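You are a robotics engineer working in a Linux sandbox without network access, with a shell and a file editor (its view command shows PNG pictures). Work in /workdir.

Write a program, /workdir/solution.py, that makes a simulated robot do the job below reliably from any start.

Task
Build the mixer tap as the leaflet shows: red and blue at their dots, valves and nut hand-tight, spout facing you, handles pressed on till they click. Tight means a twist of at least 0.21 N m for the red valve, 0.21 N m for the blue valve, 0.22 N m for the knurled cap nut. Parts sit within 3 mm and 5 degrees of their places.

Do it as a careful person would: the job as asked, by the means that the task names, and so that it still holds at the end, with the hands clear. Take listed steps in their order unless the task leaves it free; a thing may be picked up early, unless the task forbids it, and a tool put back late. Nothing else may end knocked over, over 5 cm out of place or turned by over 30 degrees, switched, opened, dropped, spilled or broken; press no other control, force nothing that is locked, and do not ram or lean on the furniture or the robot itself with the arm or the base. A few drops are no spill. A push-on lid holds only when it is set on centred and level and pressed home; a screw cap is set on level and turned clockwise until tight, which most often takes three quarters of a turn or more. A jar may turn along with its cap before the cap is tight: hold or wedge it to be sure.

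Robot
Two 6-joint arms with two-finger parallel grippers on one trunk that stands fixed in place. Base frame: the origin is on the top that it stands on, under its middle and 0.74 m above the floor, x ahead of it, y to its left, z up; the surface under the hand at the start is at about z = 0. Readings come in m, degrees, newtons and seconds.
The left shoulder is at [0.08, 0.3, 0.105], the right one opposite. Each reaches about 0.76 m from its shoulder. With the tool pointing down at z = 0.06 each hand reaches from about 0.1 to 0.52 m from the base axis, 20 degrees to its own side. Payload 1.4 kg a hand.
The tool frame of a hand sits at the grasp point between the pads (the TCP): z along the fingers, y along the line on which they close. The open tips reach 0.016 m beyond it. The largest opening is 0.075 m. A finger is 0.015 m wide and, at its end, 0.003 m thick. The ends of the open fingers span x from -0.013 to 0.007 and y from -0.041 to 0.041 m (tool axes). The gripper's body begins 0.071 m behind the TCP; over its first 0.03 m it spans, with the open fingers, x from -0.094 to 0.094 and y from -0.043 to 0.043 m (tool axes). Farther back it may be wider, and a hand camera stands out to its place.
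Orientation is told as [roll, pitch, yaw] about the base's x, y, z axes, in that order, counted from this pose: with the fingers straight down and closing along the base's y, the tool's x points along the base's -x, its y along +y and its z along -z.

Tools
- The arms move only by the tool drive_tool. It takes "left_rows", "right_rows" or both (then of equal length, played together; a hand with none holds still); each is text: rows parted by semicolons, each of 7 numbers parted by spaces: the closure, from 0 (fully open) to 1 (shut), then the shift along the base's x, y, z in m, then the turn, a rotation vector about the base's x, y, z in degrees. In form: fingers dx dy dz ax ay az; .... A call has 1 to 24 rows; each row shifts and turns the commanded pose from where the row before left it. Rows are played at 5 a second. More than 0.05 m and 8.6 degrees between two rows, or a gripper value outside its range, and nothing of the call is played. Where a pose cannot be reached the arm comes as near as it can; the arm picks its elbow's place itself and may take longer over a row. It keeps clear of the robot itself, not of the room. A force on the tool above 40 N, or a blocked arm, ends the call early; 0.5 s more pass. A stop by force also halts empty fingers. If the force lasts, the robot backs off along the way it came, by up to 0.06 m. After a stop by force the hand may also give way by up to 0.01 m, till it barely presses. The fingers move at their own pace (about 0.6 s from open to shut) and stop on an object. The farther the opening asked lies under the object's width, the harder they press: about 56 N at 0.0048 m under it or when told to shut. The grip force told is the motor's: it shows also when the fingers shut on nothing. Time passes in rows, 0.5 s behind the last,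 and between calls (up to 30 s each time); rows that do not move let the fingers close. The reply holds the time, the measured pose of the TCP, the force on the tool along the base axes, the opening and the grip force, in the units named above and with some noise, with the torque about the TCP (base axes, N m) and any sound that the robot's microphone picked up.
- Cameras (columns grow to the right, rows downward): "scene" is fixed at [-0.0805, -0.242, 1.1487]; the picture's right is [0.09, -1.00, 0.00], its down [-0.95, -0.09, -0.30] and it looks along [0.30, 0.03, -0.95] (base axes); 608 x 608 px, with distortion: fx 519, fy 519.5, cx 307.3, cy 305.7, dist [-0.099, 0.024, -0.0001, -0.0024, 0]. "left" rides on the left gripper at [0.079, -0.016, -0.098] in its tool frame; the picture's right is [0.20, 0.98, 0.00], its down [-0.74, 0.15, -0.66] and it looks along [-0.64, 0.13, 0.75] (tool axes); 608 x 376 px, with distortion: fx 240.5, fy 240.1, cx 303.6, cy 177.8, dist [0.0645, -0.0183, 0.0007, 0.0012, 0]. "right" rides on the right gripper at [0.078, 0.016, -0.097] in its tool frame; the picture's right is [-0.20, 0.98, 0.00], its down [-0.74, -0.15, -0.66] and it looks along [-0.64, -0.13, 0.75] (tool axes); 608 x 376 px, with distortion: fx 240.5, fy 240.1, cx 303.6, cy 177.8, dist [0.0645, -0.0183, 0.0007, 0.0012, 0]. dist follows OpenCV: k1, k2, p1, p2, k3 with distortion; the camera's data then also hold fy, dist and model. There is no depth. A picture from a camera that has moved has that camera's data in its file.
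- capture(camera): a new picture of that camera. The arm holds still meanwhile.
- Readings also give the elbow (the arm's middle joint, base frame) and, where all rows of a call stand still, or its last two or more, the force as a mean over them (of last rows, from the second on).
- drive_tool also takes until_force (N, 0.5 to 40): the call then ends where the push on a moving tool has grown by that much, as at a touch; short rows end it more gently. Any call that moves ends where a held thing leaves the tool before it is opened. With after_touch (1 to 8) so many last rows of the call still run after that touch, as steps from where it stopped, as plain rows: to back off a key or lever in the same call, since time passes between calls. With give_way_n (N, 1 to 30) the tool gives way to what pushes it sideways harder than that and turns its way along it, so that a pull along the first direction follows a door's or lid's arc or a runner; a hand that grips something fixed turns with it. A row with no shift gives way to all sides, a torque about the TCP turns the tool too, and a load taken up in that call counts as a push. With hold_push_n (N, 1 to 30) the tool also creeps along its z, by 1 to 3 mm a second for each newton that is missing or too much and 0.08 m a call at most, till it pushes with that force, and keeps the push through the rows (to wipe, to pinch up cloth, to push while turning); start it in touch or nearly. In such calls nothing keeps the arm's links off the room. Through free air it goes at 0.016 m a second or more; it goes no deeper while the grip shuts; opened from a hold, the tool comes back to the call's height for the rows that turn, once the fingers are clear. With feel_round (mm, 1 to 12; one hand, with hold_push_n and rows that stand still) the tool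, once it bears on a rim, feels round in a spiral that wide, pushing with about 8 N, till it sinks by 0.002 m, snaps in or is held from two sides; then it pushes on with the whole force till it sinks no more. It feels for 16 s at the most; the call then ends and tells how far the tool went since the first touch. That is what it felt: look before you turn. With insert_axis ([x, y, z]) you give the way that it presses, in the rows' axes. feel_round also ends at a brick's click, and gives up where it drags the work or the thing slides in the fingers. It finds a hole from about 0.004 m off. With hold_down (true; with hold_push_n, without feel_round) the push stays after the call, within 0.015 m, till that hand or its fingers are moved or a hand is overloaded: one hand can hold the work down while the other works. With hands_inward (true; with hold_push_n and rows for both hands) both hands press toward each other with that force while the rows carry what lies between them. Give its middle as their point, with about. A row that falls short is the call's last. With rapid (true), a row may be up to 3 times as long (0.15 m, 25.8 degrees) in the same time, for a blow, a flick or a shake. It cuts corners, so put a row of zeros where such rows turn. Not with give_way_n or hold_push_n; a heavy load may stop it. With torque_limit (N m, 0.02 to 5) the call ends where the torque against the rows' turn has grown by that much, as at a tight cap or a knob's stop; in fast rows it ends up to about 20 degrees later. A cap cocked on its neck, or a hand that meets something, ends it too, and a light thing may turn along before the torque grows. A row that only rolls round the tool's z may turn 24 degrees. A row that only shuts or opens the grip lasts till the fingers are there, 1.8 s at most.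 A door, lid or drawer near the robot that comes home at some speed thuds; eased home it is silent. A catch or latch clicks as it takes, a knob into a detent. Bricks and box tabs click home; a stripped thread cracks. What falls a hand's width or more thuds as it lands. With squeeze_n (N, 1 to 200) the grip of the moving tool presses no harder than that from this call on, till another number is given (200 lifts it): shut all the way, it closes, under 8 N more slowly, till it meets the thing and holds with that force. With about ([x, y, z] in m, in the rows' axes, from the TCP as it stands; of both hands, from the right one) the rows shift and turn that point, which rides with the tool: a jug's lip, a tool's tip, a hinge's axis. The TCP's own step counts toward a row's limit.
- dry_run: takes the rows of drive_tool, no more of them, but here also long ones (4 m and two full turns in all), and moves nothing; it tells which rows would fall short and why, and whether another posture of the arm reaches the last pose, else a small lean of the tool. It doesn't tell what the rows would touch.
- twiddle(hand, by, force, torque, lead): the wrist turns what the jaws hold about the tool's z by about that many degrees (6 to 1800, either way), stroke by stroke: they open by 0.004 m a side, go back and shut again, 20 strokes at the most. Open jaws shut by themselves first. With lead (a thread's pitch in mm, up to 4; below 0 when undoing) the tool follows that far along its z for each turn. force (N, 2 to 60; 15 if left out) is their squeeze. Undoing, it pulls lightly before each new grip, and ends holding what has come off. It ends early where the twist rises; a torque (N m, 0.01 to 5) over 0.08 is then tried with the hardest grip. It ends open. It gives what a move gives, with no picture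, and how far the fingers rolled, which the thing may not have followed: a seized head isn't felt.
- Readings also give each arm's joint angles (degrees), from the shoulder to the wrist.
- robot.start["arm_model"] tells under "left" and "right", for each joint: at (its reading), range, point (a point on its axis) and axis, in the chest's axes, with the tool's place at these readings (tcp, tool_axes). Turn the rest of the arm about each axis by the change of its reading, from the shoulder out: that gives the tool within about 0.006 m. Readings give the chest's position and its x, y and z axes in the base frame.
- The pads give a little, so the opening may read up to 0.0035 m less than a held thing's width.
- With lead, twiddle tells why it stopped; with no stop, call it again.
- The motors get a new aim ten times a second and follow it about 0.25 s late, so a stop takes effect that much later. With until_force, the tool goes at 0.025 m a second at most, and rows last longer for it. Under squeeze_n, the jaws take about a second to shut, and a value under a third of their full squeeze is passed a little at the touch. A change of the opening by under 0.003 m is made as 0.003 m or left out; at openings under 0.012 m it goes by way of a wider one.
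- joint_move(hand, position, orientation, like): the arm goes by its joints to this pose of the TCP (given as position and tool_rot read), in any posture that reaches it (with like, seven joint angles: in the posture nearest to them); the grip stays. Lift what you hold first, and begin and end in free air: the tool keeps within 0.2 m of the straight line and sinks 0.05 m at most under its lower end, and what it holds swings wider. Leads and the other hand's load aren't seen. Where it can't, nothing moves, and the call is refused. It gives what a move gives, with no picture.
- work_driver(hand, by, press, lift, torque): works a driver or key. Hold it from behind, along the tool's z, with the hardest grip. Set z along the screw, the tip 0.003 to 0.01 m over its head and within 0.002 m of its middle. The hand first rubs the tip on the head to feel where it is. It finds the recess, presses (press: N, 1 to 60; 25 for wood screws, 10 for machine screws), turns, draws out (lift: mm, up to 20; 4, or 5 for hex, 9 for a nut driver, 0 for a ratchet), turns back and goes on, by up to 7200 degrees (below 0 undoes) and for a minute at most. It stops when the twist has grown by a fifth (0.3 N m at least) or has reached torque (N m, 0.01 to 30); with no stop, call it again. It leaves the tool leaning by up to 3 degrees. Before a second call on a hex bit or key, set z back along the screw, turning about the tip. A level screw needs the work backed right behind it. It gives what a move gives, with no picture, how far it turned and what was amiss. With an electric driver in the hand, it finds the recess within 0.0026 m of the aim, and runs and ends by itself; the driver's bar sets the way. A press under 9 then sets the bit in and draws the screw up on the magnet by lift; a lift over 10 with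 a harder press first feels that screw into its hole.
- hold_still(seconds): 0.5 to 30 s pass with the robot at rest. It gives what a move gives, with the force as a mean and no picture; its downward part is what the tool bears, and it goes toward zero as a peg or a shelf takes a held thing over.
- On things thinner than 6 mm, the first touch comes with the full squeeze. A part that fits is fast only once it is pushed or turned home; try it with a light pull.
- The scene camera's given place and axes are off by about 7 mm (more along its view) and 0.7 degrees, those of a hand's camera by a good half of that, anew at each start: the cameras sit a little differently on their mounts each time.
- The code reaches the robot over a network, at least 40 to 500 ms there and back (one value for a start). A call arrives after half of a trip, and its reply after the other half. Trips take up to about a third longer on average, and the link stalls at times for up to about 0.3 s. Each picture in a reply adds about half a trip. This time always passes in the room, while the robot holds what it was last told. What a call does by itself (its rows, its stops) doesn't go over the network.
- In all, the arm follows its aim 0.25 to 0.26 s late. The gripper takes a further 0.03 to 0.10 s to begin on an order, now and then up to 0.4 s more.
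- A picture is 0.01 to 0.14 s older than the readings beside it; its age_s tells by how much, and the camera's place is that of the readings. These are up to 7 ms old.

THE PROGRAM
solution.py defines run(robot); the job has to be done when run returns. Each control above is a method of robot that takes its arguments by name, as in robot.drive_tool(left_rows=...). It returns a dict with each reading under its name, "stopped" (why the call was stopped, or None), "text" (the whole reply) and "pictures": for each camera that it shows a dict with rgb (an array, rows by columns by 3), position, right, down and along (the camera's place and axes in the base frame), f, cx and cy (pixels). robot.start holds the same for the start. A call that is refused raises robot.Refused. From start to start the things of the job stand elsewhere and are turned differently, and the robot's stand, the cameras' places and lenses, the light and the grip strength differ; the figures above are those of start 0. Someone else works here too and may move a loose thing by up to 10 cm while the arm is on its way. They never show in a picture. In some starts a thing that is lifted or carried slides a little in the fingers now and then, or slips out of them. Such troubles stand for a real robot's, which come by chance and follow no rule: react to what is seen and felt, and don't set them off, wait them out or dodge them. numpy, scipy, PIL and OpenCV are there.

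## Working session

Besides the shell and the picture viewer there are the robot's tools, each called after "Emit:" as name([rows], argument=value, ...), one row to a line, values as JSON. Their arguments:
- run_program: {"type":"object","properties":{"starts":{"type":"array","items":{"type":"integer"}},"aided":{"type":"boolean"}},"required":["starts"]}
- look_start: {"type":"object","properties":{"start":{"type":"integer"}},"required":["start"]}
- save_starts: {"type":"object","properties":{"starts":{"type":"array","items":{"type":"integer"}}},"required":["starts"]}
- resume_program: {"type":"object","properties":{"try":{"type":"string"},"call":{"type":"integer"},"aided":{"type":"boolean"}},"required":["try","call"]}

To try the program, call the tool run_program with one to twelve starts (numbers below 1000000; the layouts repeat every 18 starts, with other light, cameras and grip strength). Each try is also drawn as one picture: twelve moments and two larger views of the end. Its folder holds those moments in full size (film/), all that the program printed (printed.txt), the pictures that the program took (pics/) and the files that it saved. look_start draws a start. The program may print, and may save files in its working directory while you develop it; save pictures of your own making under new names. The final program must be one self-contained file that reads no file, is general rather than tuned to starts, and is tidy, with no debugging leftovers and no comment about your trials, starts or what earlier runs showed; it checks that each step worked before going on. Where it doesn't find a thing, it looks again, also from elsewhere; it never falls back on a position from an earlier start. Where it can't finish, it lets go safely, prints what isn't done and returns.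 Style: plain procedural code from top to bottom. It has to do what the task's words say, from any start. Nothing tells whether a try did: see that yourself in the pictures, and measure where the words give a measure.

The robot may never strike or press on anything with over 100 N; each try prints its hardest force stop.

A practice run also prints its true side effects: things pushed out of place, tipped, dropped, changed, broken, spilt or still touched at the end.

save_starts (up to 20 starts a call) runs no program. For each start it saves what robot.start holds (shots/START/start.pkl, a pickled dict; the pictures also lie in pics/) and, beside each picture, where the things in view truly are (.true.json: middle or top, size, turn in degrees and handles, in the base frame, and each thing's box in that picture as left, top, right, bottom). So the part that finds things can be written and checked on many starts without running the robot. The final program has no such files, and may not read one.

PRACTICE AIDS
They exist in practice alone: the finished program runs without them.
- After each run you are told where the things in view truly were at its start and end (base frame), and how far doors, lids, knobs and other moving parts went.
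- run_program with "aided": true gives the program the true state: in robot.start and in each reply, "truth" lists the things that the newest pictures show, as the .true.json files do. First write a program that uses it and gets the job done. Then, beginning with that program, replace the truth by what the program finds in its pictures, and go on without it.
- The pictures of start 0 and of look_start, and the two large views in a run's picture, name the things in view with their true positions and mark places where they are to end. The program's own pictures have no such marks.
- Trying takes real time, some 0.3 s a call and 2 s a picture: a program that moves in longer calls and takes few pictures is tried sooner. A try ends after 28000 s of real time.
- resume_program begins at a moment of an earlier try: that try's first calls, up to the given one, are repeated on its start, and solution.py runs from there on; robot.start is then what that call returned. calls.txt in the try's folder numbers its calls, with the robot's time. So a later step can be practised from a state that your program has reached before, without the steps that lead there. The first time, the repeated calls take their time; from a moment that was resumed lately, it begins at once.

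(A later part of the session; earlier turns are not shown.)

```bash
cd /workdir; cat src/e_calib.py src/f_find.py
```

```text
# ---------------------------------------------------------------- finding the tap, and the arm's errors

def colour_mask(view, colour):
    r, g, b = np.moveaxis(cv2.GaussianBlur(view.rgb, (0, 0), 0.8).astype(np.float32), 2, 0)
    if colour == "red":
        return (r > 2.0 * g + 8) & (r > 1.9 * b + 8) & (g < 1.6 * b + 15) & (view.free > 0)
    return (b > 1.7 * r + 10) & (b > 1.3 * g + 5) & (view.free > 0)


def blobs(mask, least=12):
    """The middle and the area in pixels of each patch of a mask."""
    _, _, stats, middles = cv2.connectedComponentsWithStats(mask.astype(np.uint8))
    keep = np.flatnonzero(stats[1:, 4] >= least) + 1
    return middles[keep], stats[keep, 4]


def patch_radius(view, uv, area, point):
    """The radius of a level disc at the point that would fill this many pixels."""
    corners = project(view, point + np.eye(3)) - project(view, point)
    return np.sqrt(area / np.pi / max(abs(np.linalg.det(corners[:2, :2])), 1e-6))


def tap_poses(view, red_ray, blue_ray):
    """Poses of the tap, a little tilted in all ways, that put its dots on these rays."""
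    tilts = motion(np.c_[grid(np.arange(-8, 8.1, 1), np.arange(-8, 8.1, 1)), np.zeros((289, 4))])
    red, blue = (ray / -(tilts[:, :3, 2] @ ray)[:, None] for ray in (red_ray, blue_ray))
    scale = length(DOTS[0] - DOTS[1]) / length(red - blue)[:, None]
    poses = tilts @ spin(2, azimuth(np.einsum("nji,nj->ni", tilts[:, :3, :3], red - blue)) - 90)
    poses[:, :3, 3] = origin(view.eye) + red * scale - carry(poses, DOTS[0])
    return poses


def find_tap(view):
    """Fits the tap where a red and a blue dot show at the right distance from each other."""
    dots = {}
    for colour in ("red", "blue"):
        dots[colour] = []
        for uv, area in zip(*blobs(colour_mask(view, colour))):
            point = on_level(view, uv, PLATE_TOP)[0]
            if 4 < patch_radius(view, uv, area, point) < 10:
                dots[colour].append((point, rays(view, uv)[0]))
    best = None
    for (red, red_ray), (blue, blue_ray) in itertools.product(dots["red"], dots["blue"]):
        if 55 < length(red - blue) < 105:
            pose, _ = best_pose(view, TAP, tap_poses(view, red_ray, blue_ray))
            found = fit([view], TAP, pose, [3, 3, 3, 5, 5, 5])
            note("tap", found.match, found.count, numbers(found.pose))  #D
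            if found.match > 0.5 and found.count > 120 and (best is None or found.match > best.match):
                best = found
    return best


def camera_slopes(q, errors):
    """The camera's poses, and how the world seems to move in them as each error grows."""
    eye = true_tool(q, errors) @ true_mount(errors)
    others = [true_tool(q, e) @ true_mount(e) for e in errors + 1e-3 * np.diag(ERROR_SPREAD)]
    return eye, np.stack([numbers(other @ inverse(eye)) for other in others], axis=-1) / 1e-3


def add_sighting(view, found):
    """Keeps where the camera stood by the tap's outline, and how surely."""
    to_pivot = shift(origin(found.pose) - found.x[3:])
    lever = np.stack([numbers(inverse(to_pivot) @ motion(x) @ to_pivot) for x in 1e-3 * np.eye(6)], 1) / 1e-3
    covariance = np.linalg.inv(lever.T @ found.information @ lever + 1e-3 * np.eye(6))
    covariance += np.diag([0.05, 0.05, 0.05, 0.25, 0.25, 0.25]) ** 2
    S.sightings.append((view.q, inverse(found.pose) @ view.eye, np.linalg.inv(np.linalg.cholesky(covariance))))


def solve_errors():
    """The arm's errors that best explain all sightings of the tap; returns their covariance."""
    q, eyes, weights = (np.array(column) for column in zip(*S.sightings))
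    for _ in range(5):
        eye, slopes = camera_slopes(q, S.errors)
        misses = (weights @ numbers(eyes @ inverse(eye))[..., None])[..., 0]
        trust = 1 / np.sqrt(1 + (length(misses) / max(4, 2 * np.median(length(misses)))) ** 2)
        rows = np.r_[(weights @ slopes * trust[:, None, None]).reshape(-1, 24), S.error_weights]
        wanted = np.r_[(misses * trust[:, None]).ravel(), S.error_weights @ ((S.error_prior - S.errors) / ERROR_SPREAD)]
        S.errors = S.errors + ERROR_SPREAD * np.linalg.lstsq(rows, wanted, rcond=None)[0]
    note("misses", length(misses), "\n errors", S.errors)  #D
    return np.linalg.inv(rows.T @ rows)


def measure_mount(views):
    """Finds how the camera sits on its mount from the outline of the open fingers."""
    still = Record(**vars(views[0]))
    still.image = np.median([view.image for view in views], axis=0).astype(np.float32)
    still.free, still.edges, still.eye = np.ones_like(still.free), None, np.eye(4)
    form = shape([line(*finger_points(still.opening, side, points), step=1.5)
                  for side in (1, -1) for points in (FINGER_BACK[:5], FINGER_PAD[:5])])
    still.edges = cv2.GaussianBlur(edge_map(still), (0, 0), 1.5)
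    offsets = grid(np.arange(-8, 8.1, 0.8), np.arange(-8, 8.1, 0.8), np.arange(-15, 15.1, 1.5))
    nominal = inverse(CAMERA_MOUNT)
    pose, _ = best_pose(still, form, shift(offsets) @ nominal)
    found = fit([still], form, pose, ERROR_SPREAD[18:], pivot=np.eye(4), prior=nominal)
    note("mount", found.match, found.count, -found.x)  #D
    if found.match < 0.5:
        return False
    S.error_prior[18:] = numbers(inverse(motion(found.x)))
    scaled = found.information / 4 * np.outer(ERROR_SPREAD[18:], ERROR_SPREAD[18:])
    S.error_weights[18:, 18:] = np.linalg.cholesky(scaled + np.eye(6)).T
    return True


def lookouts():
    """Joint angles, high over the table, from which the hand may take a picture."""
    azimuths, out, height, lean, bank, roll = grid(
        np.arange(-90, 91, 15), (100, 160, 220, 280, 340, 400, 460), (150, 190, 230), (-8, 3, 14, 25, 36),
        (-14, 0, 14), (-100, -50, 0, 50, 100)).T
    poses = spin(2, azimuths) @ shift(np.c_[out, 0 * out, height]) @ spin(1, -lean) @ spin(0, bank) @ spin(2, roll) @ DOWN
    poses = shift(origin(arm_foot(S.errors))) @ poses
    q = joints_for(poses)
    keep = (joint_margin(q) > 6) & (abs(q[:, 0]) < 75) & ((bank == 0) | (np.arange(len(q)) % 7 == 0))
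    return q[keep][arm_room(q[keep], hand_balls(75)[::2], obstacles()).min(1) > 25]


def in_sight(q, points):
    """Which points the camera would see past the fingers from each of these joint angles, and from how far."""
    eyes = true_tool(q) @ true_mount(S.errors)
    local = carry(inverse(eyes), points)
    free = cv2.erode(S.open_view.free, np.ones((21, 21), np.uint8), borderValue=0)
    return sample(free, pixels(S.open_view, local), cv2.INTER_NEAREST) > 0, length(local), eyes


def raise_hands():
    """Lifts both hands clear of everything; the left one then stays out of the way."""
    rows = {}
    for side, swing in (("left", 15), ("right", 0)):
        start = np.delete(S.reading[side + "_joint angles"], 2)
        begin = forward(start)
        poses = [shift(origin(begin) + [out, 0, up]) @ attitude(start[0], lean)
                 for out, up, lean in ((0, 14, 1), (2, 30, 6), (4, 50, 13), (0, 72, 20), (-15, 95, 25), (-40, 110, 27))]
        path = [start, *backward(np.array(poses))]
        path += [path[-1] + [swing * share, 0, 0, 0, 0, 0] for share in (0.33, 0.67, 1, 1)]
        rows[side + "_rows"] = ";".join(row_texts(path, 0))
    take_reading(S.robot.drive_tool(**rows))
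    if S.reading["stopped"]:
        raise Failed("the hands could not be raised")


def first_sight_of_tap():
    for out, height, lean, swing in [(*place, swing) for place in ((190, 205, 17), (270, 205, 18))
                                     for swing in (15, -8, 38)]:
        goal = backward(spin(2, swing) @ shift([out, 0, height]) @ attitude(0, lean))
        path = joint_line(S.q, goal)
        play(np.r_[path, path[-1:], path[-1:]])
        view = look()
        found = find_tap(view)
        if found:
            add_sighting(view, found)
            S.foot_guess = S.foot_guess - origin(found.pose) * [1, 1, 0]
            return view
    raise Failed("the tap was not found")


def calibrate():
    """Finds the tap and looks at it from many postures to learn where the hand truly is."""
    S.foot_guess, S.errors, S.sightings = origin(ARM_FOOT), np.zeros(24), []
    S.error_prior, S.error_weights = np.zeros(24), np.eye(24)
    S.open_view = first_sight_of_tap()
    views = [S.open_view]
    covariance = solve_errors()
    q = lookouts()
    marks = np.r_[DOTS, [[x, y, PLATE_TOP] for x in (-27, 27) for y in (-100, -40, 40, 100)],
                  [[0, 76, BOSS_TOP], [0, -76, BOSS_TOP], [0, 0, STUD_TOP]]]
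    seen, distance, eyes = in_sight(q, marks)
    clear_dots = np.array([not hidden(DOTS, origin(eye), TAP.solids, -7).any() for eye in eyes])
    steep = (eyes[:, 2, 3] - PLATE_TOP) / distance[:, :2].max(1) > 0.55
    q = q[seen[:, :2].all(1) & (seen.mean(1) > 0.75) & (distance[:, :2].max(1) < 310) & clear_dots & steep]
    slopes = camera_slopes(q, S.errors)[1] / np.array([0.1, 0.1, 0.1, 0.4, 0.4, 0.4])[:, None]
    note("calibration views", len(q))  #D
    while len(S.sightings) < 12 and len(views) < 24 and len(q):
        gain = np.linalg.slogdet(np.eye(6) + slopes @ covariance @ np.swapaxes(slopes, 1, 2))[1]
        strain = abs(q - S.q).max(1)
        best = np.argmax(gain - strain * (0.4 if len(S.sightings) < 2 else 0.012) - 99 * (strain < 15))
        goal, q, slopes = q[best], np.delete(q, best, 0), np.delete(slopes, best, 0)
        if not try_travel(goal):
            continue
        views.append(look())
        found = find_tap(views[-1])
        if found:
            add_sighting(views[-1], found)
            covariance = solve_errors()
        if len(views) == 5 and measure_mount(views):
            covariance = solve_errors()
    if len(S.sightings) < 7 or not measure_mount(views):
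        raise Failed("the hand's camera could not be calibrated")
    solve_errors()
    for view in views:
        pose_view(view)
    return views


# ---------------------------------------------------------------- finding the loose things

MAP_X, MAP_Y = np.arange(-360, 301, 2.0), np.arange(-350, 401, 2.0)
NEAR = shift(grid(*[np.arange(-4.5, 4.6, 1.5)] * 2, [0]))


def tones(rgb):
    """Redness, blueness and brightness on a log scale, counted from the table's."""
    r, g, b = np.moveaxis(np.log(rgb + np.float32(6)), -1, 0)
    return np.stack([r - g, b - g, g], axis=-1) - S.table_tone


def has_colour(rgb, colour):
    red, blue, light = np.moveaxis(tones(rgb), -1, 0)
    plain = blue - red > 0.27
    return {"plain": plain, "grey": (blue - red > 0.36) & (light < 0.3) & (light > -0.7) & (blue > 0.2),
            "white": plain & (light > 0.1), "black": light < -0.55,
            "red": (red > 0.3) & (blue > -0.05), "blue": (blue > 0.55) & (red < -0.3),
            "brass": (blue < -0.2) | (light > 0.4)}[colour]


def uncovered(view, solids):
    """The free part of a picture without what these cylinders cover."""
    free = view.free.copy()
    circle = rim(1, 0)[:, :2]
    for solid in solids:
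        across = circle @ np.linalg.svd((solid[3:6] - solid[:3])[None])[2][1:] * (solid[6] + 2)
        local = carry(inverse(view.eye), np.r_[solid[:3] + across, solid[3:6] + across])
        if local[:, 2].max() > 20:
            cv2.fillConvexPoly(free, cv2.convexHull(pixels(view, local).clip(-3000, 3000).astype(np.int32)), 0)
    return free


def table_map(views):
    """The table from above: at each place the middle one of the colours that the pictures show there."""
    places = grid(MAP_X, MAP_Y, [8])
    layers = np.full((len(views), len(places), 3), np.inf, np.float32)
    for layer, view in zip(layers, views):
        uv = project(view, places)
        seen = (sample(uncovered(view, TAP_SOLIDS), uv, cv2.INTER_NEAREST) > 0) & (length(places - origin(view.eye)) < 430)
        layer[seen] = sample(view.rgb, uv[seen])
    count = np.isfinite(layers[..., 0]).sum(0)
    layers.sort(axis=0)
    middle = np.nan_to_num(layers[np.maximum(count - 1, 0) // 2, np.arange(len(places))], posinf=0)
    return middle.reshape(len(MAP_X), len(MAP_Y), 3), (count > 0).reshape(len(MAP_X), len(MAP_Y))


def find_slab(evidence, half, yaws, border=(8, 8, 8)):
    """The pose of the rectangle that is most marked on the map inside and least along its border."""
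    reach = int(max(half) / 2) + 12
    offsets = grid(*[np.arange(-reach, reach + 1) * 2.0] * 2, [0])
    best, best_score = None, 0.0
    for yaw in yaws:
        x, y, _ = carry(spin(2, -yaw), offsets).T
        inside = (abs(x) < half[0]) & (abs(y) < half[1])
        around = (x > -half[0] - border[0]) & (x < half[0] + border[1]) & (abs(y) < half[1] + border[2]) & ~inside
        kernel = (inside / inside.sum() - around / around.sum()).reshape(2 * reach + 1, -1)
        scores = cv2.filter2D(evidence.astype(np.float32), -1, kernel, borderType=cv2.BORDER_CONSTANT)
        i, j = np.unravel_index(scores.argmax(), scores.shape)
        if scores[i, j] > best_score:
            best, best_score = shift([MAP_X[i], MAP_Y[j], 0]) @ spin(2, yaw), scores[i, j]
    note("slab", half, best_score, numbers(best))  #D
    return best if best_score > 0.4 else None


def circle_seeds(view, free, radii, height):
    """Where level circles of these radii and this height may lie, by the votes of the picture's edges."""
    field = edge_map(view)
    strength = length(field) * free
    rows, columns = np.nonzero(strength > 0.25)
    angle = np.arctan2(field[rows, columns, 1], field[rows, columns, 0]) / 2
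    uv = np.c_[columns, rows]
    if len(uv) == 0:
        return np.zeros((0, 3))
    points = on_level(view, uv, height)
    along = on_level(view, uv + np.c_[-np.sin(angle), np.cos(angle)], height) - points
    weights = strength[rows, columns] * np.minimum(length(along), 3) * (length(points - origin(view.eye)) < 400)
    normal = np.cross(unit(along), UP)
    votes = sum(np.histogram2d(*(points + way * r * normal)[:, :2].T, (MAP_X, MAP_Y), weights=weights)[0]
                for r in radii for way in (1, -1))
    votes = cv2.GaussianBlur(votes, (0, 0), 0.7)
    peaks = np.argwhere((votes == cv2.dilate(votes, np.ones((7, 7)))) & (votes > 0.12 * sum(radii)))
    peaks = peaks[np.argsort(-votes[tuple(peaks.T)])[:60]]
    return np.c_[MAP_X[peaks[:, 0]] + 1, MAP_Y[peaks[:, 1]] + 1, np.full(len(peaks), height)]


def colour_seeds(view, free, colour, height, smallest, largest):
    mask = has_colour(cv2.GaussianBlur(view.rgb, (0, 0), 0.8), colour) & (free > 0)
    points = [(on_level(view, uv, height)[0], uv, area) for uv, area in zip(*blobs(mask))]
    return [point for point, uv, area in points if smallest < patch_radius(view, uv, area, point) < largest]


def paint_share(view, sort, pose):
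    """How much of a thing's marked points shows the colours that it should."""
    shares = []
    for colour, points in sort.paint:
        uv = project(view, carry(pose, points))
        uv = uv[is_free(view, uv)]
        shares.append(has_colour(sample(view.rgb, uv), colour).mean() if len(uv) else 0.7)
    return np.mean(shares)


def grounded(sort, pose):
    """A standing part of chrome, whose outline tells little of its distance, set on what it stands on."""
    level = min(sort.supports, key=lambda support: abs(support - pose[2, 3]))
    if sort.shiny and tilt(pose) < 12 and pose[2, 3] < level + 8:
        return shift([pose[0, 3], pose[1, 3], level]) @ spin(2, yaw_of(pose))
    return pose


def judge(view, sort, poses, across, hiding):
    """Fits a thing at the best of some poses and scores how well the picture bears it out."""
    pose = max((best_pose(view, sort.form, NEAR @ pose, hiding) for pose in poses), key=lambda best: best[1])[0]
    lean, up = (0.2, 0.15) if sort.shiny and tilt(pose) < 12 else (3, across / 2)
    found = fit([view], sort.form, pose, [lean, lean, 8, across, across, up], shift(carry(pose, sort.middle)), hiding,
                reaches=(3, 2, 1.5, 1.5))
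    return scored(view, sort, found, hiding)


def scored(view, sort, found, hiding):
    points, ways = seen_outline(view, sort.form, found.pose, hiding)
    found.share = len(points) / max(len(outline(sort.form, origin(inverse(found.pose) @ view.eye))[0]), 1)
    found.edges = edge_scores(view, points, ways) if len(points) > 7 else 0.0
    found.score = found.edges * min(0.25 + paint_share(view, sort, found.pose), 1)
    return found


def lying(point, level, yaws):
    """Poses of a part on its side with this level of its axis at the point."""
    return shift(point) @ spin(2, yaws) @ spin(1, 90) @ shift([0, 0, -level])


def supports(point):
    """The heights at which a thing could rest at this place."""
    if not (MAP_X[0] < point[0] < MAP_X[-1] and MAP_Y[0] < point[1] < 337) or distances(point, S.leaflet).min() < 0:
        return []
    levels = [0]
    for item in S.things:
        if item.kind.name in SLABS:
            outside = (abs(carry(inverse(item.pose), point)[:2]) - SLABS[item.kind.name]).max()
            if outside < 6:
                levels = levels[:int(outside > -12)] + [item.kind.height]
    return levels


def guesses(view, free, sort):
    """Groups of poses, one group for each place in the picture where such a thing may be."""
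    groups = []
    for support in sort.supports:
        if sort.name.endswith("valve"):
            found = [lying(point, 25, np.arange(0, 360, 12))
                     for point in colour_seeds(view, free, sort.colour, support + 15.3, 9, 30)]
            found += [[shift(point - 25 * UP)] for point in colour_seeds(view, free, sort.colour, support + 25, 9, 30)]
        elif sort.name.endswith("handle"):
            found = [shift(point - 28 * UP) @ spin(2, np.arange(0, 90, 8))
                     for point in colour_seeds(view, free, sort.colour, support + 28, 4, 12)]
        else:
            found = [shift(point - sort.top * UP) @ spin(2, np.arange(0, 360, 7 if sort.symmetry else 360))
                     for point in circle_seeds(view, free, sort.radii, support + sort.top)]
        groups += [poses for poses in found if support in supports(carry(poses[0], sort.middle))][:4]
    pegs = [carry(item.pose, [x, y, PEG_SEAT]) for item in S.things if item.kind is TRAY for x, y, _ in PEGS]
    return groups + [[shift(peg)] for peg in pegs if sort.height < 6 and is_free(view, project(view, peg))]


def agreement(views, sort, pose, hiding):
    """Fits a thing in all pictures that should show it; returns its mean pose and its mean score."""
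    middle = carry(pose, sort.middle)
    views = sorted((v for v in views if is_free(v, project(v, middle))), key=lambda v: length(origin(v.eye) - middle))
    finds = [(v, judge(v, sort, [pose], 4, hiding)) for v in views[:8]]
    finds = [(found, found.share**2 * (150 / max(length(origin(v.eye) - middle), 150)) ** 2)
             for v, found in finds if found.share > 0.4]
    if not finds:
        return pose, 0.0
    scores, weights = np.array([found.score for found, _ in finds]), np.array([weight for _, weight in finds])
    pivot = shift(middle)
    moves = numbers(inverse(pivot) @ np.array([found.pose for found, _ in finds]) @ inverse(pose) @ pivot)
    move = np.average(moves, axis=0, weights=weights * np.maximum(scores, 0.01) ** 4)
    return pivot @ motion(move) @ inverse(pivot) @ pose, scores @ weights / (weights.sum() + 0.05)


def candidates(views, sort):
    """The poses at which the pictures may show a thing of this kind, with their scores, the likeliest first."""
    hiding = screens()
    finds = [judge(view, sort, poses, 4, hiding)
             for view in views for poses in guesses(view, uncovered(view, hiding), sort)]
    finds = sorted((f for f in finds if f.score > 0.15 and f.share > 0.45), key=lambda f: -f.score * min(f.share, 0.8))
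    poses = []
    for found in finds:
        if all(length(carry(found.pose, sort.form.solids[-1, 3:6]) - carry(p, sort.form.solids[-1, 3:6])) > 9 for p in poses):
            poses.append(found.pose)
    return sorted((agreement(views, sort, pose, hiding) for pose in poses[:7]), key=lambda c: -c[1])


def find_furnishings(views):
    """Finds the leaflet, the tray, the spout's rest and the near edge of the other kit on a map of the table."""
    picture, seen = table_map(views)
    S.table_tone = S.table_tone + np.median(tones(picture[seen]), axis=0)
    leaflet = find_slab(has_colour(picture, "white") & seen, (8, 215), np.arange(-20, 21), (10, 0, 12))
    if leaflet is not None:
        S.leaflet = leaflet_blocks(leaflet, 222)
    grey = has_colour(picture, "grey") & seen
    S.things = [item for item in S.things if item.kind.name not in SLABS]
    for sort, yaws in ((TRAY, np.arange(-45, 46)), (REST, np.arange(0, 180, 2))):
        pose = find_slab(grey, SLABS[sort.name], yaws)
        if pose is not None:
            S.things.append(thing(sort, pose))
            grey &= (distances(grid(MAP_X, MAP_Y, [0]), blocks_of(S.things[-1])[-1:]) > 8).reshape(grey.shape)
    other = cv2.morphologyEx((has_colour(picture, "plain") | ~seen).astype(np.uint8), cv2.MORPH_OPEN, np.ones((5, 5)))
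    places = grid(MAP_X[::4], MAP_Y[::4], [0])[other[::4, ::4].ravel() > 0]
    places = places[(abs(places[:, 1] - 342) < 22) & (abs(places[:, 0]) < 200)]
    slabs = [b for item in S.things if item.kind.name in SLABS for b in blocks_of(item)]
    S.clutter = [pillar(place, 5, 55) for place in places[distances(places, S.leaflet + slabs).min(1) > 14]]


def add_things(views, sort, count):
    """Notes up to so many things of a kind that the pictures show and that aren't known yet."""
    added = []
    for pose, score in candidates(views, sort) if count else []:
        middle = carry(pose, sort.middle)
        known = [carry(item.pose, item.kind.middle) for item in S.things if item.kind.name not in SLABS]
        if score > sort.least and len(added) < count and all(length(middle - other) > 22 for other in known):
            added.append(thing(sort, grounded(sort, pose)))
            S.things.append(added[-1])
            S.clutter = [b for b in S.clutter if distances(np.array([*b[:2], 0]), blocks_of(added[-1])).min() > 12]
            note("found", sort.name, score, numbers(pose))  #D
    return added


def survey(centre, radius, most):
    """Pictures that show each place on the table within the radius twice."""
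    cells = grid(np.arange(-340, 281, 35), np.arange(-335, 331, 35), [20])
    foot = origin(arm_foot(S.errors))
    cells = cells[(length((cells - centre)[:, :2]) < radius) & (length(cells - foot) > 100) & (length(cells - foot) < 660)
                  & (cells[:, 0] > foot[0] - 30) & (distances(cells, ROOM + S.leaflet).min(1) > 0)]
    q = lookouts()
    seen, distance, eyes = in_sight(q, cells)
    seen &= (distance < 380) & ((eyes[:, 2, 3, None] - 20) / distance > 0.6)
    useful = seen.sum(1) > 0.2 * seen.sum(1).max()
    q, seen, eyes = q[useful], seen[useful], eyes[useful]
    seen &= ~np.array([hidden(cells, origin(eye), TAP_SOLIDS, -8) for eye in eyes])
    need, chosen, views = np.full(len(cells), 2), [], []
    while len(chosen) < most and (seen @ need**2).max() > 1:
        best = np.argmax(seen @ need**2)
        chosen.append(q[best])
        need = np.maximum(need - seen[best], 0)
        seen[abs(q - q[best]).max(1) < 25] = False
    while chosen:
        if try_travel(chosen.pop(np.argmin([abs(goal - S.q).max() for goal in chosen]))):
            views.append(look())
    return views
```

```bash
cd /workdir; cat src/g_plan.py src/h_handle.py
```

```text
# ---------------------------------------------------------------- choosing a grasp

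END_ON = -39  # the lean at which the camera looks along the axis of a held part


def grasp(grip, lean):
    """The pose of the tool in the frame of the part that it holds."""
    level, _, reach = grip
    corner = 0.5 + 2.5 * np.clip(lean / 30, -1, 1) * (reach < 4)
    return shift([0, 0, level]) @ attitude(0, lean) @ shift([-corner, 0, reach - FINGER_TIP])


def pose_costs(poses, rise, opening, blocks):
    """How awkward it is to come down by so much to each of these poses of the tool; infinite where it can't be."""
    q = joints_for(poses)
    high = joints_for(shift(rise * UP) @ poses)
    margin = np.minimum(joint_margin(q), joint_margin(high))
    stretch = np.nan_to_num(np.minimum(q[:, 2], high[:, 2]))
    costs = np.full(len(poses), np.inf)
    good = np.flatnonzero((margin > 5) & (stretch > 30))
    if len(good):
        balls = hand_balls(opening)
        balls[:, 3] += np.clip((-balls[:, 2] - 10) / 16, 0, 4)
        room = arm_room(q[good], balls, blocks)
        costs[good] = (np.where(room.min(1) > -0.6, 0, np.inf) + (np.clip(1 - room / 7, 0, 2) ** 2).sum(1) * 4
                       + np.clip(1 - margin[good] / 20, 0, 1) * 2 + np.clip(1 - stretch[good] / 60, 0, 1) * 3
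                       + (q[good, 5] / 130) ** 2 + ((q[good, 4] - 90) / 50) ** 2)
    return costs


def place_costs(poses, rise, grip, blocks):
    return pose_costs(poses, rise, grip[1] + 8, blocks) + ((172 - tilt(poses)) / 25) ** 2


def nearby(blocks, point, radius=520):
    return [b for b, gap in zip(blocks, distances(point, blocks)) if gap < (radius if b[7] > 150 else 190)]


def level_frame(pose):
    """The same pose, turned about its own axis until its y axis is level."""
    return pose @ spin(2, azimuth(pose[2, :2])) if 20 < tilt(pose) < 160 else pose


def grasp_plans(item, pose, goals, rise, grips, coming=()):
    """Ways to take a part from a pose and bring it to one of the goal poses, the easiest first."""
    sort = item.kind
    headings = np.arange(0, 360, 90 if sort.symmetry == 4 else 10)
    frame = pose if sort.symmetry else level_frame(pose)
    blocks = obstacles(item) + list(coming)
    own = [blocks_of(thing(sort, p))[1:] * (sort.symmetry == 1) for p in (pose, goals[0])]
    there, here = nearby(blocks, origin(pose)) + own[0], nearby(blocks, origin(goals[0])) + own[1]
    plans = []
    for (rank, grip), lean in itertools.product(enumerate(grips), np.arange(-175, 180, 5)):
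        holds = spin(2, headings) @ grasp(grip, lean)
        picks = frame @ holds
        steep, bank = 180 - tilt(picks), np.degrees(np.arcsin(abs(picks[:, 2, 1])))
        usable = (steep < 62) & (bank < 22) & (180 - tilt(goals @ holds[:, None]).max(1) < 75)
        if not usable.any():
            continue
        holds, picks, gaps = holds[usable], picks[usable], (5.5, 3)
        cost = np.array([pose_costs(picks, 45, grip[1] + 2 * gap, there) + 6 / gap for gap in gaps])
        gap = np.take(gaps, cost.argmin(0))
        cost = cost.min(0) + (steep[usable] / 45) ** 2 + (bank[usable] / 12) ** 2 + 2.5 * rank
        cost += np.clip(1 - abs(lean - END_ON) / 25, 0, 1) * 3 * (sort.symmetry == 4)
        choices = np.argsort(cost)[:len(cost) if sort.symmetry == 1 else 1]
        for i in choices[np.isfinite(cost[choices])]:
            total = cost[i] + place_costs(goals @ holds[i], rise, grip, here)
            if np.isfinite(total.min()):
                plans.append(Record(cost=total.min(), item=item, grip=grip, gap=gap[i], pick=picks[i],
                                    goal=goals[total.argmin()], lean=lean))
    return sorted(plans, key=lambda plan: plan.cost)


def free_spots(item, coming=()):
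    """Places on the table, well apart, where there is room to put a part down and to take it anew."""
    spots = grid(np.arange(-240, 161, 20), np.arange(-280, 281, 20), [0])
    room = distances(spots, obstacles(item)[1:] + list(coming)).min(1)
    reach = length(spots - origin(arm_foot(S.errors)))
    costs = np.clip(100 - room, 0, None) + 0.25 * abs(reach - 320) + 0.05 * length(spots - origin(item.pose))
    chosen = []
    for i in np.argsort(costs):
        if room[i] > 48 and len(chosen) < 6 and all(length(spots[i] - other) > 65 for other in chosen):
            chosen.append(spots[i])
    return chosen


def fitting_plans(item, pose, job, coming=()):
    """Ways to take a part from a pose straight to its place on the tap."""
    grips = item.kind.grips[:2 if item.kind.height < 6 else 1]
    return grasp_plans(item, pose, goal_poses(job), hover_height(job), grips, coming)


def resting_poses(sort, spot, upright):
    """Poses in which a part may be left at a spot, standing or on its side."""
    yaws = bearing(spot) + 180 + np.array([0, -35, 35, -75, 75, -110, 110, 180])
    if upright:
        return shift(spot) @ spin(2, yaws[:5 if sort.symmetry == 1 else 1])
    return lying(spot + sort.form.solids[:, 6].max() * UP, sort.middle[2], yaws)


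def moving_plans(item, job, coming=()):
    """Ways to put a part down elsewhere, best such that it can go from there to its place."""
    sort, rests, plans = item.kind, [], []
    for spot in free_spots(item, coming):
        for pose in resting_poses(sort, spot, tilt(item.pose) < 40):
            rests.append((min([plan.cost for plan in fitting_plans(item, pose, job, coming)] + [30]), pose))
    for later, pose in sorted(rests, key=lambda rest: rest[0]):
        if len(plans) > 4 or (plans and later > min(plan.cost for plan in plans)):
            break
        for plan in grasp_plans(item, item.pose, pose @ spin(2, np.arange(0, 360, 10)), 40, sort.grips)[:1]:
            plan.cost += later
            plans.append(plan)
    return sorted(plans, key=lambda plan: plan.cost)


# ---------------------------------------------------------------- taking and putting down

def settle(pose, point, across, up, tries):
    """Glides to a pose again and again until a point of the tool is this near its place."""
    for _ in range(tries):
        glide(pose)
        off = carry(tool(), point) - carry(pose, point)
        note("  settle", off)  #D
        if length(off[:2]) < across and abs(off[2]) < up:
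            return


def lower(depth, give, step=3.0):
    """Lowers the held part by this much, unless it lags by more than give; returns how far it sank."""
    def height():
        return (tool() @ S.hold)[2, 3]

    top, asked = height(), 0.0
    while top - height() < depth - 0.6 and asked - (top - height()) < give:
        way = min(step, depth - (top - height()) + 0.8)
        nudge(-way * UP, 4.1)
        asked += way
        note("  lower", asked, top - height(), S.reading["right_force"])  #D
        check_hold()
    return top - height()


def forget(item):
    S.lost_at = carry(item.pose, item.kind.middle)
    S.things = [other for other in S.things if other is not item]


def inspect(item, first):
    """Measures a loose thing from where the hand is; fails if it is not there."""
    view, sort = look(), item.kind
    pivot, starts = shift(carry(item.pose, sort.middle)), [item.pose]
    if first:
        starts = [shift(near) @ pivot @ spin(2, yaw) @ inverse(pivot) @ item.pose
                  for near in grid((-4, 4), (-4, 4), [0]) for yaw in ((0, -8, 8) if sort.symmetry else [0])]
    found = judge(view, sort, starts, 5 if first else 2, screens(item))
    note("inspect", sort.name, found.score, found.edges, found.match, found.share, origin(found.pose) - origin(item.pose), found.x)  #D
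    keep(view, "inspect", [(sort.name, found.pose)])  #D
    if found.share < 0.3 or not (found.score > 0.2 or found.edges > (0.5 if first else 0.3)):
        forget(item)
        raise Failed("the %s is no longer where it was" % sort.name)
    item.pose = found.pose


def check_hold():
    if S.held and S.opening < 2.5:
        S.held.pose = tool() @ S.hold
        forget(S.held)
        S.held = None
        raise Failed("a part slipped out of the fingers")


def grip_frame(view):
    """A frame in the held part, between the pads, with y across them and z away from the camera."""
    point = carry(S.hold, S.grip[0] * UP)
    ray = point - origin(true_mount(S.errors))
    return view.tool @ shift(point) @ spin(1, azimuth(ray[[2, 0]]))


def measure_hold(view, hiding=None):
    """Measures how the part sits between the fingers; it may have slid or swung since the last look."""
    sort, pivot = S.held.kind, grip_frame(view)
    last, spread = view.tool @ S.hold, np.array([1.5, 8, 1.5, 3, 0.4, 1.5])
    if sort.symmetry:
        last, _ = best_pose(view, sort.form, last @ spin(2, np.arange(-16, 16.1, 0.5)), hiding)
    slips = pivot @ shift(grid(np.arange(-9, 9.1, 0.75), (-0.6, 0, 0.6), (-4, 0, 4))) @ inverse(pivot)
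    finds = []
    for swing in np.arange(-24, 25, 6 if sort.height < 6 else 4):
        pose, _ = best_pose(view, sort.form, slips @ pivot @ spin(1, swing) @ inverse(pivot) @ last, hiding)
        found = scored(view, sort, fit([view], sort.form, pose, spread, pivot, hiding, last, (2.5, 2, 1.5, 1.5)), hiding)
        found.worth = (found.edges - 0.15) * found.count - 3 * length(found.x / spread)
        finds.append(found)
    found = max(finds, key=lambda found: found.worth)
    note("hold", sort.name, found.edges, found.match, found.x, S.opening)  #D
    keep(view, "hold", [(sort.name, found.pose)])  #D
    if found.match < 0.3 or abs(S.opening - S.grip[1]) > 6:
        raise Failed("the %s sits badly in the fingers" % sort.name)
    S.hold = inverse(view.tool) @ found.pose
    S.held.pose = found.pose


def shut_on(item, grip):
    """Shuts the fingers on a part; the pads bring it to their middle and square it."""
    hold = inverse(tool()) @ item.pose
    point = carry(hold, grip[0] * UP)
    skew = np.cross(hold[:3, 2], unit(hold[:3, 2] * [1, 0, 1])) * (item.kind.height > 6)
    S.hold = motion([*np.degrees(skew), point[0], 0, point[2]]) @ shift(-point) @ hold
    set_opening(0, squeeze_n=item.kind.squeeze)
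    S.held, S.grip = item, grip
    note("gripped", S.opening, S.reading["right_gripper_force"], point)  #D
    check_hold()


def take(plan):
    """Takes a part as planned, after two looks from close by, and lifts it."""
    item, (level, width, _) = plan.item, plan.grip
    hold = inverse(plan.pick) @ item.pose
    point = carry(hold, level * UP)
    top = max(b[7] for b in blocks_of(item)[:1 if item.kind.symmetry == 1 else None])
    note("take", item.kind.name, "lean", plan.lean, "cost", plan.cost, plan.grip, plan.gap, joints_for(plan.pick))  #D
    set_opening(width + 2 * plan.gap)
    travel(joints_for(lifted(plan.pick, min(top + 38 - plan.pick[2, 3], 70))))
    inspect(item, True)
    settle(lifted(item.pose @ inverse(hold), max(top + 19 - plan.pick[2, 3], 10) if top < 35 else 22), point, 2, 3, 2)
    inspect(item, False)
    glide(lifted(item.pose @ inverse(hold), 5))
    settle(item.pose @ inverse(hold), point, 1.2, 0.7, 3)
    shut_on(item, plan.grip)
    withdraw(40)
    check_hold()
    measure_hold(look())


def placing_pose(goals, rise):
    """The easiest pose of the tool that brings the part, as it is held, to one of the goals."""
    blocks = nearby(obstacles(), origin(goals[0]))
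    for extra in (0, 2, 5, 10, 20):
        places = lifted(goals @ inverse(S.hold), extra)
        costs = place_costs(places, rise - extra, S.grip, blocks)
        if np.isfinite(costs.min()):
            return lifted(places[costs.argmin()], -extra)
    raise Failed("the %s can't be brought to its place as it is held" % S.held.kind.name)


def let_go(rise):
    S.held.pose = tool() @ S.hold
    S.held = None
    set_opening(min(S.opening + 9, 75))
    withdraw(rise)


def put_down(goals):
    """Sets the held part down gently on the table."""
    place = placing_pose(goals, 40)
    travel(joints_for(lifted(place, 40)))
    check_hold()
    measure_hold(look())
    place = placing_pose(goals, 40)
    settle(lifted(place, 6), np.zeros(3), 3, 3, 2)
    lower(12, 5)
    let_go(45)


def search(sort):
    """Looks for a missing part, first where one was lost and then all over the table."""
    centre = np.zeros(3) if S.lost_at is None else S.lost_at
    for radius, most in ((120, 4), (260, 8), (1000, 14), (1000, 14))[2 * (S.lost_at is None):]:
        if add_things(survey(centre, radius, most), sort, 1):
            return
    raise Failed("the %s was not found" % sort.name)
```

```bash
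cd /workdir; cat src/i_steps.py src/j_run.py; cat t9.py mk.py
```

```text
# ---------------------------------------------------------------- putting parts on the tap

def step(name, site, seat, entry, clear, stop, rest=None):
    """Heights of a part's foot: at its seat, where it meets its pin, over the pin's tip, and where it is let go.

    rest is where it then lies, if it has to be screwed or pressed to its seat.
    """
    return Record(kind=KINDS[name], site=np.array([*site, 0.0]), seat=seat, entry=entry, clear=clear, stop=stop,
                  rest=rest or seat)


POST = (0, 0)
STEPS = (
    [step("washer", at, SOCKET_TOP, BOSS_TOP, BOSS_TOP, SOCKET_TOP) for at in SOCKETS.values()]
    + [step(colour + " valve", at, 70.2, BOSS_TOP, BOSS_TOP, 74.3, 75) for colour, at in SOCKETS.items()]
    + [step("shroud", at, 62.6, 89, 132, 62.6) for at in SOCKETS.values()]
    + [step("small ring", at, 109.5, 132, 132, 116) for at in SOCKETS.values()]
    + [step("large ring", POST, 62.6, POST_TOP, STUD_TOP, 72), step("spout", POST, 66.7, POST_TOP, STUD_TOP, 66.7),
       step("large ring", POST, 115.3, POST_TOP, STUD_TOP, 115.3), step("nut", POST, 118.5, STUD_TOP, STUD_TOP, 127, 127)]
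    + [step(colour + " handle", at, 113.7, 132, 132, 120, 115) for colour, at in SOCKETS.items()])
SPOUT_STEP = STEPS[9]


def part_pose(job, height, yaw=180):
    return shift(job.site + height * UP) @ spin(2, yaw)


def goal_poses(job):
    return part_pose(job, job.stop, [180] if job.kind.symmetry == 1 else np.arange(0, 360, 10))


def hover_height(job):
    return job.clear + 12 - job.stop


def assembly(without=None):
    """The outline of the tap with the parts that are on it."""
    forms = [(TAP, np.eye(4))] + [(item.kind.form, item.pose) for item in S.things if item.fitted and item is not without]
    return Record(edges=np.concatenate([moved_lines(form.edges, pose) for form, pose in forms]),
                  sides=np.concatenate([moved_lines(form.sides, pose) for form, pose in forms]),
                  solids=np.concatenate([moved_solids(form.solids, pose) for form, pose in forms]))


def locate_tap(view, job, item):
    """Where the tap seems to be from here, by the arm's readings; the item may hide some of it."""
    form, hiding = assembly(item), moved_solids(item.kind.form.solids, item.pose)
    pose, _ = best_pose(view, form, shift(grid(*[np.arange(-6, 6.1)] * 2, (-3, 0, 3))), hiding)
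    found = fit([view], form, pose, [1.5, 1.5, 1.5, 3, 3, 2], shift(job.site + job.entry * UP), hiding, np.eye(4))
    note("tap", found.match, found.count, found.x)  #D
    keep(view, "tap", [("tap", found.pose)])  #D
    return found.pose if found.match > 0.4 and found.count > 40 else np.eye(4)


def sight(job):
    """Looks at the held part and the tap; returns where the tap seems to be."""
    check_hold()
    view = look()
    S.held.pose = view.tool @ S.hold
    tap = locate_tap(view, job, S.held)
    measure_hold(view, moved_solids(assembly(S.held).solids, tap))
    assist(view, tap)  #D
    return tap


def held_pose(tap):
    """The held part's pose in the tap's frame."""
    return inverse(tap) @ tool() @ S.hold


def line_up(job, tap, height, offset, across, tries):
    """Holds the part upright with its foot at this height over its place."""
    yaw = 180 if job.kind.symmetry == 1 else yaw_of(held_pose(tap))
    settle(tap @ shift(offset) @ part_pose(job, height, yaw) @ inverse(S.hold), origin(S.hold), across, 2, tries)


def insert(job):
    """Lowers the held part onto its pin or into its hole, and tries a little aside where it meets the edge."""
    travel(joints_for(lifted(placing_pose(goal_poses(job), hover_height(job)), hover_height(job))))
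    tap = sight(job)
    line_up(job, tap, job.clear + 6, np.zeros(3), 1.5, 2)
    ahead = unit((job.site - origin(tool() @ CAMERA_MOUNT)) * [1, 1, 0])
    inside = max(job.entry - 6, job.stop + 1.5)
    for along, aside in ((0, 0), (0, 0), (1, 0), (-1, 0), (2, 0), (-2, 0), (0, 1), (0, -1), (3, 0), (-3, 0)):
        offset = 1.1 * (along * ahead + aside * np.cross(UP, ahead))
        if job.clear > job.entry:
            line_up(job, tap, job.entry + 5, offset, 1.5, 2)
        tap = sight(job)
        line_up(job, tap, job.entry + 3, offset, 0.6, 4)
        note("peck", along, aside, origin(held_pose(tap)) - job.site - job.entry * UP)  #D
        lower(held_pose(tap)[2, 3] - max(inside - 2.5, job.stop - 1.5), 5)
        note("pecked", origin(held_pose(tap)) - job.site - job.entry * UP, "inside", inside - job.entry)  #D
        if held_pose(tap)[2, 3] < inside:
            break
        nudge(9 * UP)
    else:
        raise Failed("the %s did not go into its place" % job.kind.name)
    lower(held_pose(tap)[2, 3] - job.stop - 5, 7, 8)
    lower(held_pose(tap)[2, 3] - job.stop + 3 * (job.kind.height > 6), 6)
    tap = sight(job)
    note("inserted", origin(held_pose(tap)) - job.site, tilt(held_pose(tap)))  #D
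    S.held.fitted = job
    let_go(max(job.clear + FINGER_TIP + 10 - tool()[2, 3], 20))


def measure_fitted(job, item):
    """Measures how a part sits on the tap; returns where the tap seems to be and how well the part shows."""
    view, sort = look(), job.kind
    tap = locate_tap(view, job, item)
    hiding = moved_solids(assembly(item).solids, tap)
    yaw = yaw_of(item.pose)
    turns = spin(2, np.arange(-14, 14.1, 1.5) if sort.symmetry else [0])
    near = shift(grid(*[(-1, 0, 1)] * 2, [0]))
    poses = [best_pose(view, sort.form, ((tap @ near @ part_pose(job, z, yaw))[:, None] @ turns).reshape(-1, 4, 4), hiding)
             for z in np.arange(job.seat - 3, job.clear + 3, 1.0)]
    pose = max(poses, key=lambda best: best[1])[0]
    lean = 1 if sort.symmetry == 1 else 4
    found = fit([view], sort.form, pose, [lean, lean, 3, 0.7, 0.7, 1.5], None, hiding, None, (2, 1.5, 1.5))
    item.pose = inverse(tap) @ scored(view, sort, found, hiding).pose
    note("fitted", sort.name, found.score, found.match, found.share, origin(item.pose) - job.site - job.seat * UP, "tilt", tilt(item.pose), "yaw", yaw_of(item.pose))  #D
    keep(view, "fitted", [(sort.name, found.pose)])  #D
    truth_of(item)  #D
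    return tap, found.score


def look_from(place, points):
    """Brings the camera as near to a place as it can get with these points in its picture."""
    q = lookouts()
    seen, _, eyes = in_sight(q, points)
    travel(q[np.argmin(length(origin(eyes) - place) + 600 * (1 - seen.mean(1)) + 0.1 * abs(q - S.q).max(1))])


def check_seat(job, item):
    """Makes sure, from a second side if need be, that a part lies level and low enough on its place."""
    for side in (None, (-110, 0, 240), (-60, 90, 240)):
        if side:
            look_from(job.site + side, job.site + grid((-30, 30), (-30, 30), (job.seat, job.clear)))
        _, score = measure_fitted(job, item)
        off = origin(item.pose) - job.site - job.rest * UP
        if score > 0.25 and length(off[:2]) < 3.5 and off[2] < 5 and tilt(item.pose) < 7:
            return
    item.fitted = False
    if score < 0.25:
        forget(item)
    raise Failed("the %s does not sit in its place" % job.kind.name)


# ---------------------------------------------------------------- screwing, swivelling and pressing

TIGHT = 0.45  # N m as the motors tell it: the twist that is asked for, and the joints' friction on top
TUBE_GRIP = np.array([92, 0, 62])


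def plan_strokes(job, item):
    """The pose of the hand, on the part, from which it can turn it farthest, and that angle."""
    grip, best = job.kind.grips[0], None
    headings = bearing(job.site) + np.arange(90, -106, -5)
    blocks = nearby(obstacles(item), job.site)
    for lean in (0, 5, 10, 15, 20, 26, 32, 40):
        poses = part_pose(job, (job.seat + job.stop) / 2, headings) @ grasp(grip, lean)
        good = np.isfinite(pose_costs(poses, 6, grip[1] + 12, blocks)) & (abs(joints_for(poses)[:, 5]) < 106)
        for usable, run_of in itertools.groupby(range(len(good)), good.__getitem__):
            places = list(run_of)
            if usable and len(places) > 7 and (best is None or len(places) - 0.4 * lean > best[0]):
                best = len(places) - 0.4 * lean, poses[places[0]], 5.0 * (len(places) - 4)
    if best is None:
        raise Failed("there is no room to turn the %s" % job.kind.name)
    return best[1:]


def turn(centre, angle, step, **options):
    """Turns the hand about an upright axis; counterclockwise from above."""
    angles = np.linspace(0, angle, int(abs(angle) / step) + 2)
    path = joints_for(shift(centre) @ spin(2, angles) @ shift(-centre) @ tool())
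    return play(path[:np.argmax(np.r_[np.isnan(path).any(1), True])], **options)


def turned_from(pose):
    """How far the hand has turned clockwise from a pose."""
    return (yaw_of(pose @ inverse(tool())) + 60) % 360 - 60


def stroke_down(centre, stroke):
    """Turns the gripped part clockwise, by small steps once it resists; tells whether it got tight."""
    start, twists = tool(), [0.0]
    if turn(centre, -stroke, 6, torque_limit=0.25):
        return False
    while turned_from(start) < stroke and len(twists) < stroke / 2 and S.opening > 5:
        turn(centre, -3, 4)
        twists.append(S.reading["right_moment"][2])
        if min(twists[-2:]) > TIGHT:
            note("twists", twists[-12:])  #D
            return True
    note("twists", len(twists), max(twists))  #D
    return False


def screw_down(job, item):
    """Turns a part clockwise, stroke by stroke, until it is tight."""
    start, stroke = plan_strokes(job, item)
    level, width, reach = job.kind.grips[0]
    note("strokes", stroke, 180 - tilt(start), joints_for(start))  #D
    set_opening(width + 12)
    travel(joints_for(raised(start, job.kind.height - level + reach + 10)))
    for _ in range(int(3200 / stroke)):
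        tap = locate_tap(look(), job, item)
        centre = carry(tap, job.site)
        settle(tap @ start, np.zeros(3), 1, 1, 3)
        set_opening(0, squeeze_n=200)
        if abs(S.opening - width) > 4:
            raise Failed("the %s was not gripped" % job.kind.name)
        nudge(-1.5 * UP)
        tight = stroke_down(centre, stroke)
        note("stroke", turned_from(tap @ start), tight, S.opening, S.reading["right_moment"], origin(inverse(tap) @ tool()) - job.site)  #D
        set_opening(width + 12)
        if tight:
            withdraw(job.kind.height - level + reach + 10)
            item.pose = part_pose(job, job.seat)
            return
        turn(centre, turned_from(tap @ start), 7.5)
    raise Failed("the %s did not get tight" % job.kind.name)


def aim_spout(job, item, slack):
    """Swivels the spout until it faces the robot; tells whether it had to be moved."""
    for tries in range(5):
        look_from(carry(item.pose, [70, 0, 220]), carry(item.pose, [(x, 0, z) for x, z in TUBE_PATH] + [(-25, 0, 50)]))
        tap, score = measure_fitted(job, item)
        off = wrap(180 - yaw_of(item.pose))
        item.pose = part_pose(job, job.seat, 180 - off)
        if score > 0.25 and abs(off) < slack:
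            return tries > 0
        holds = np.array([shift(TUBE_GRIP) @ spin(2, heading) @ grasp((0, 15, 7), lean)
                          for heading in (0, 180) for lean in range(-30, 41, 10)])
        blocks = nearby(obstacles(item), job.site) + blocks_of(item)[:1]
        costs = sum(place_costs(pose @ holds, 30, (0, 30), blocks) for pose in (item.pose, part_pose(job, job.seat)))
        if score < 0.25 or not np.isfinite(costs.min()):
            break
        start, goal = (tap @ pose @ holds[costs.argmin()] for pose in (item.pose, part_pose(job, job.seat)))
        set_opening(34)
        travel(joints_for(lifted(start, 30)))
        settle(start, np.zeros(3), 1.5, 1.5, 3)
        set_opening(0, squeeze_n=20)
        turn(carry(tap, job.site), off, 1.5)
        settle(goal, np.zeros(3), 1, 5, 3)
        note("swivelled", off, S.opening, S.reading["right_force"])  #D
        set_opening(34)
        withdraw(35)
        item.pose = part_pose(job, job.seat)
    raise Failed("the spout does not face the robot")


def press_home(job, item):
    """Presses on a handle's cap with the shut fingers until it clicks."""
    blocks = nearby(obstacles(item), job.site)
    top = job.seat + job.kind.height + 2
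    poses = np.array([part_pose(job, top, bearing(job.site)) @ grasp((0, 0, 0), lean) for lean in range(10, 41, 5)])
    pose = poses[np.argmax(np.isfinite(pose_costs(poses, 10, 0, blocks)))]
    set_opening(0, squeeze_n=20)
    travel(joints_for(raised(pose, 25)))
    settle(lifted(locate_tap(look(), job, item) @ pose, 4), FINGER_TIP * UP, 1, 2, 3)
    for pushes in range(1, 21):
        went = nudge(-7 * UP, 3.6)
        note("press", carry(tool(), FINGER_TIP * UP) - job.site, S.reading["right_force"], said())  #D
        clicked = any(sound in S.reading["text"] for sound in ("snap", "click"))
        if clicked or not went or S.reading["right_force"][2] > 36:
            break
    nudge(7 * pushes * went * UP)
    withdraw(40)
    set_opening(50)
    if not clicked:
        raise Failed("the %s did not click" % job.kind.name)


# ---------------------------------------------------------------- the whole job

def loose(sort):
    return [item for item in S.things if item.kind is sort and not item.fitted]


def move_aside(plan):
    take(plan)
    put_down(plan.goal @ spin(2, np.arange(0, 360, 10)))


def prepare():
    """Moves the parts that can't go straight to their places, or that the growing tap would shield."""
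    find_missing()
    for item in [item for item in S.things if item.kind.name in KINDS]:
        last = max(i for i, job in enumerate(STEPS) if job.kind is item.kind)
        coming = [b for job in STEPS[:last] for b in blocks_of(thing(job.kind, part_pose(job, job.seat)))]
        direct = [plan.cost for plan in fitting_plans(item, item.pose, STEPS[last], coming)] + [np.inf]
        note("prepare", item.kind.name, direct[0])  #D
        if direct[0] > 9 and item.kind.height > 6:
            plans = moving_plans(item, STEPS[last], coming)
            if plans and plans[0].cost < direct[0] + 2:
                move_aside(plans[0])


def find_missing():
    for sort in KINDS.values():
        while sum(item.kind is sort for item in S.things) < sum(job.kind is sort for job in STEPS):
            search(sort)


def fetch(job):
    """Gets a part for the step into the hand, in a grasp that can bring it to its place."""
    for _ in range(4):
        direct = sorted((plan for item in loose(job.kind) for plan in fitting_plans(item, item.pose, job)),
                        key=lambda plan: plan.cost)
        moves = [] if direct and direct[0].cost < 12 else moving_plans(loose(job.kind)[0], job)
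        if direct and (not moves or direct[0].cost < moves[0].cost + 2):
            take(direct[0])
            return
        if not moves:
            break
        move_aside(moves[0])
    raise Failed("the %s can't be taken where it is" % job.kind.name)


def fitted_by(job):
    return next((item for item in S.things if item.fitted is job), None)


def fit_part(job):
    """Does one step of the leaflet, or what is left of it."""
    if not fitted_by(job):
        find_missing()
        fetch(job)
        insert(job)
        check_seat(job, fitted_by(job))
    item = fitted_by(job)
    item.pose = part_pose(job, job.rest, yaw_of(item.pose))
    if job.kind.name.endswith(("valve", "nut")):
        screw_down(job, item)
    if job is SPOUT_STEP:
        aim_spout(job, item, 4)
    if job.kind.name == "nut" and aim_spout(SPOUT_STEP, fitted_by(SPOUT_STEP), 2.5):
        screw_down(job, item)
        aim_spout(SPOUT_STEP, fitted_by(SPOUT_STEP), 2.5)
    if job.kind.name.endswith("handle"):
        press_home(job, item)
    item.pose = part_pose(job, job.seat, yaw_of(item.pose))


def put_away():
    """Sets the held part down at a free spot, whichever way the hand can."""
    item = S.held
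    for spot, upright in itertools.product(free_spots(item), (True, False)[:1 if item.kind.height < 6 else 2]):
        goals = (resting_poses(item.kind, spot, upright)[:, None] @ spin(2, np.arange(0, 360, 15))).reshape(-1, 4, 4)
        if np.isfinite(place_costs(lifted(goals @ inverse(S.hold), 3), 37, S.grip, nearby(obstacles(), spot))).any():
            put_down(goals)
            return
    raise Failed("there is no place to put the %s down" % item.kind.name)


def free_hand():
    """Gets the hand empty and clear of things."""
    if not S.held:
        set_opening(min(S.opening + 12, 75))
    if arm_room(S.q[None], moving_balls(), obstacles()).min() < 15:
        withdraw(max(40, min(STUD_TOP + 20 - (tool() @ S.hold)[2, 3], 90) if S.held else 0))
    if S.held:
        put_away()


def persist(action, *arguments):
    """Does something, and when it goes wrong frees the hand and tries again."""
    for tries in range(8):
        try:
            if tries:
                free_hand()
            return action(*arguments)
        except Failed as problem:
            print("Trouble:", problem)
            note("TROUBLE", problem)  #D
    raise Failed("it went wrong too often")


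def get_ready():
    """Finds the tap, learns the arm's errors and finds the parts."""
    raise_hands()
    views = calibrate() + survey(np.zeros(3), 1000, 14)
    checkpoint("cal")  #D
    find_furnishings(views)
    for sort in KINDS.values():
        add_things(views, sort, sum(job.kind is sort for job in STEPS))
    S.unknown = 0
    checkpoint("det")  #D


def begin(robot):
    S.robot, S.closure, S.held, S.lost_at, S.things, S.clutter = robot, 0.0, None, None, [], []
    S.unknown, S.leaflet, S.table_tone = 85, leaflet_blocks(shift([190, 0, 0]), 330), 0
    take_reading(robot.start)


def park():
    free_hand()
    travel(HIGH_POSTURES[1])


def body(robot):
    if not hasattr(S,'q'): begin(robot);get_ready()
    if not hasattr(S,'done'): persist(prepare);S.done=0;checkpoint('prep')
    while S.done<len(STEPS):
        job=STEPS[S.done];note('=== STEP',S.done,job.kind.name)
        persist(fit_part,job);S.done+=1;checkpoint('s%d'%S.done)
    park();print('all done')
import sys,glob,base64,zlib
def core(): return ''.join(open(f).read() for f in sorted(glob.glob('/workdir/src/*.py')))
if __name__=='__main__':
    s=core()
    if sys.argv[1]=='final':
        s='\n'.join(l for l in s.split('\n') if not l.rstrip().endswith('#D')).rstrip()+'\n'
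    else:
        st=repr(base64.b64encode(zlib.compress(open(sys.argv[2],'rb').read())).decode()) if len(sys.argv)>2 else None
        s+=open('/workdir/dev_head.py').read()+open(sys.argv[1]).read()+f'\ndef run(robot): dev_run(robot,body,{st})\n'
    compile(s,'solution.py','exec');open('/workdir/solution.py','w').write(s)
```

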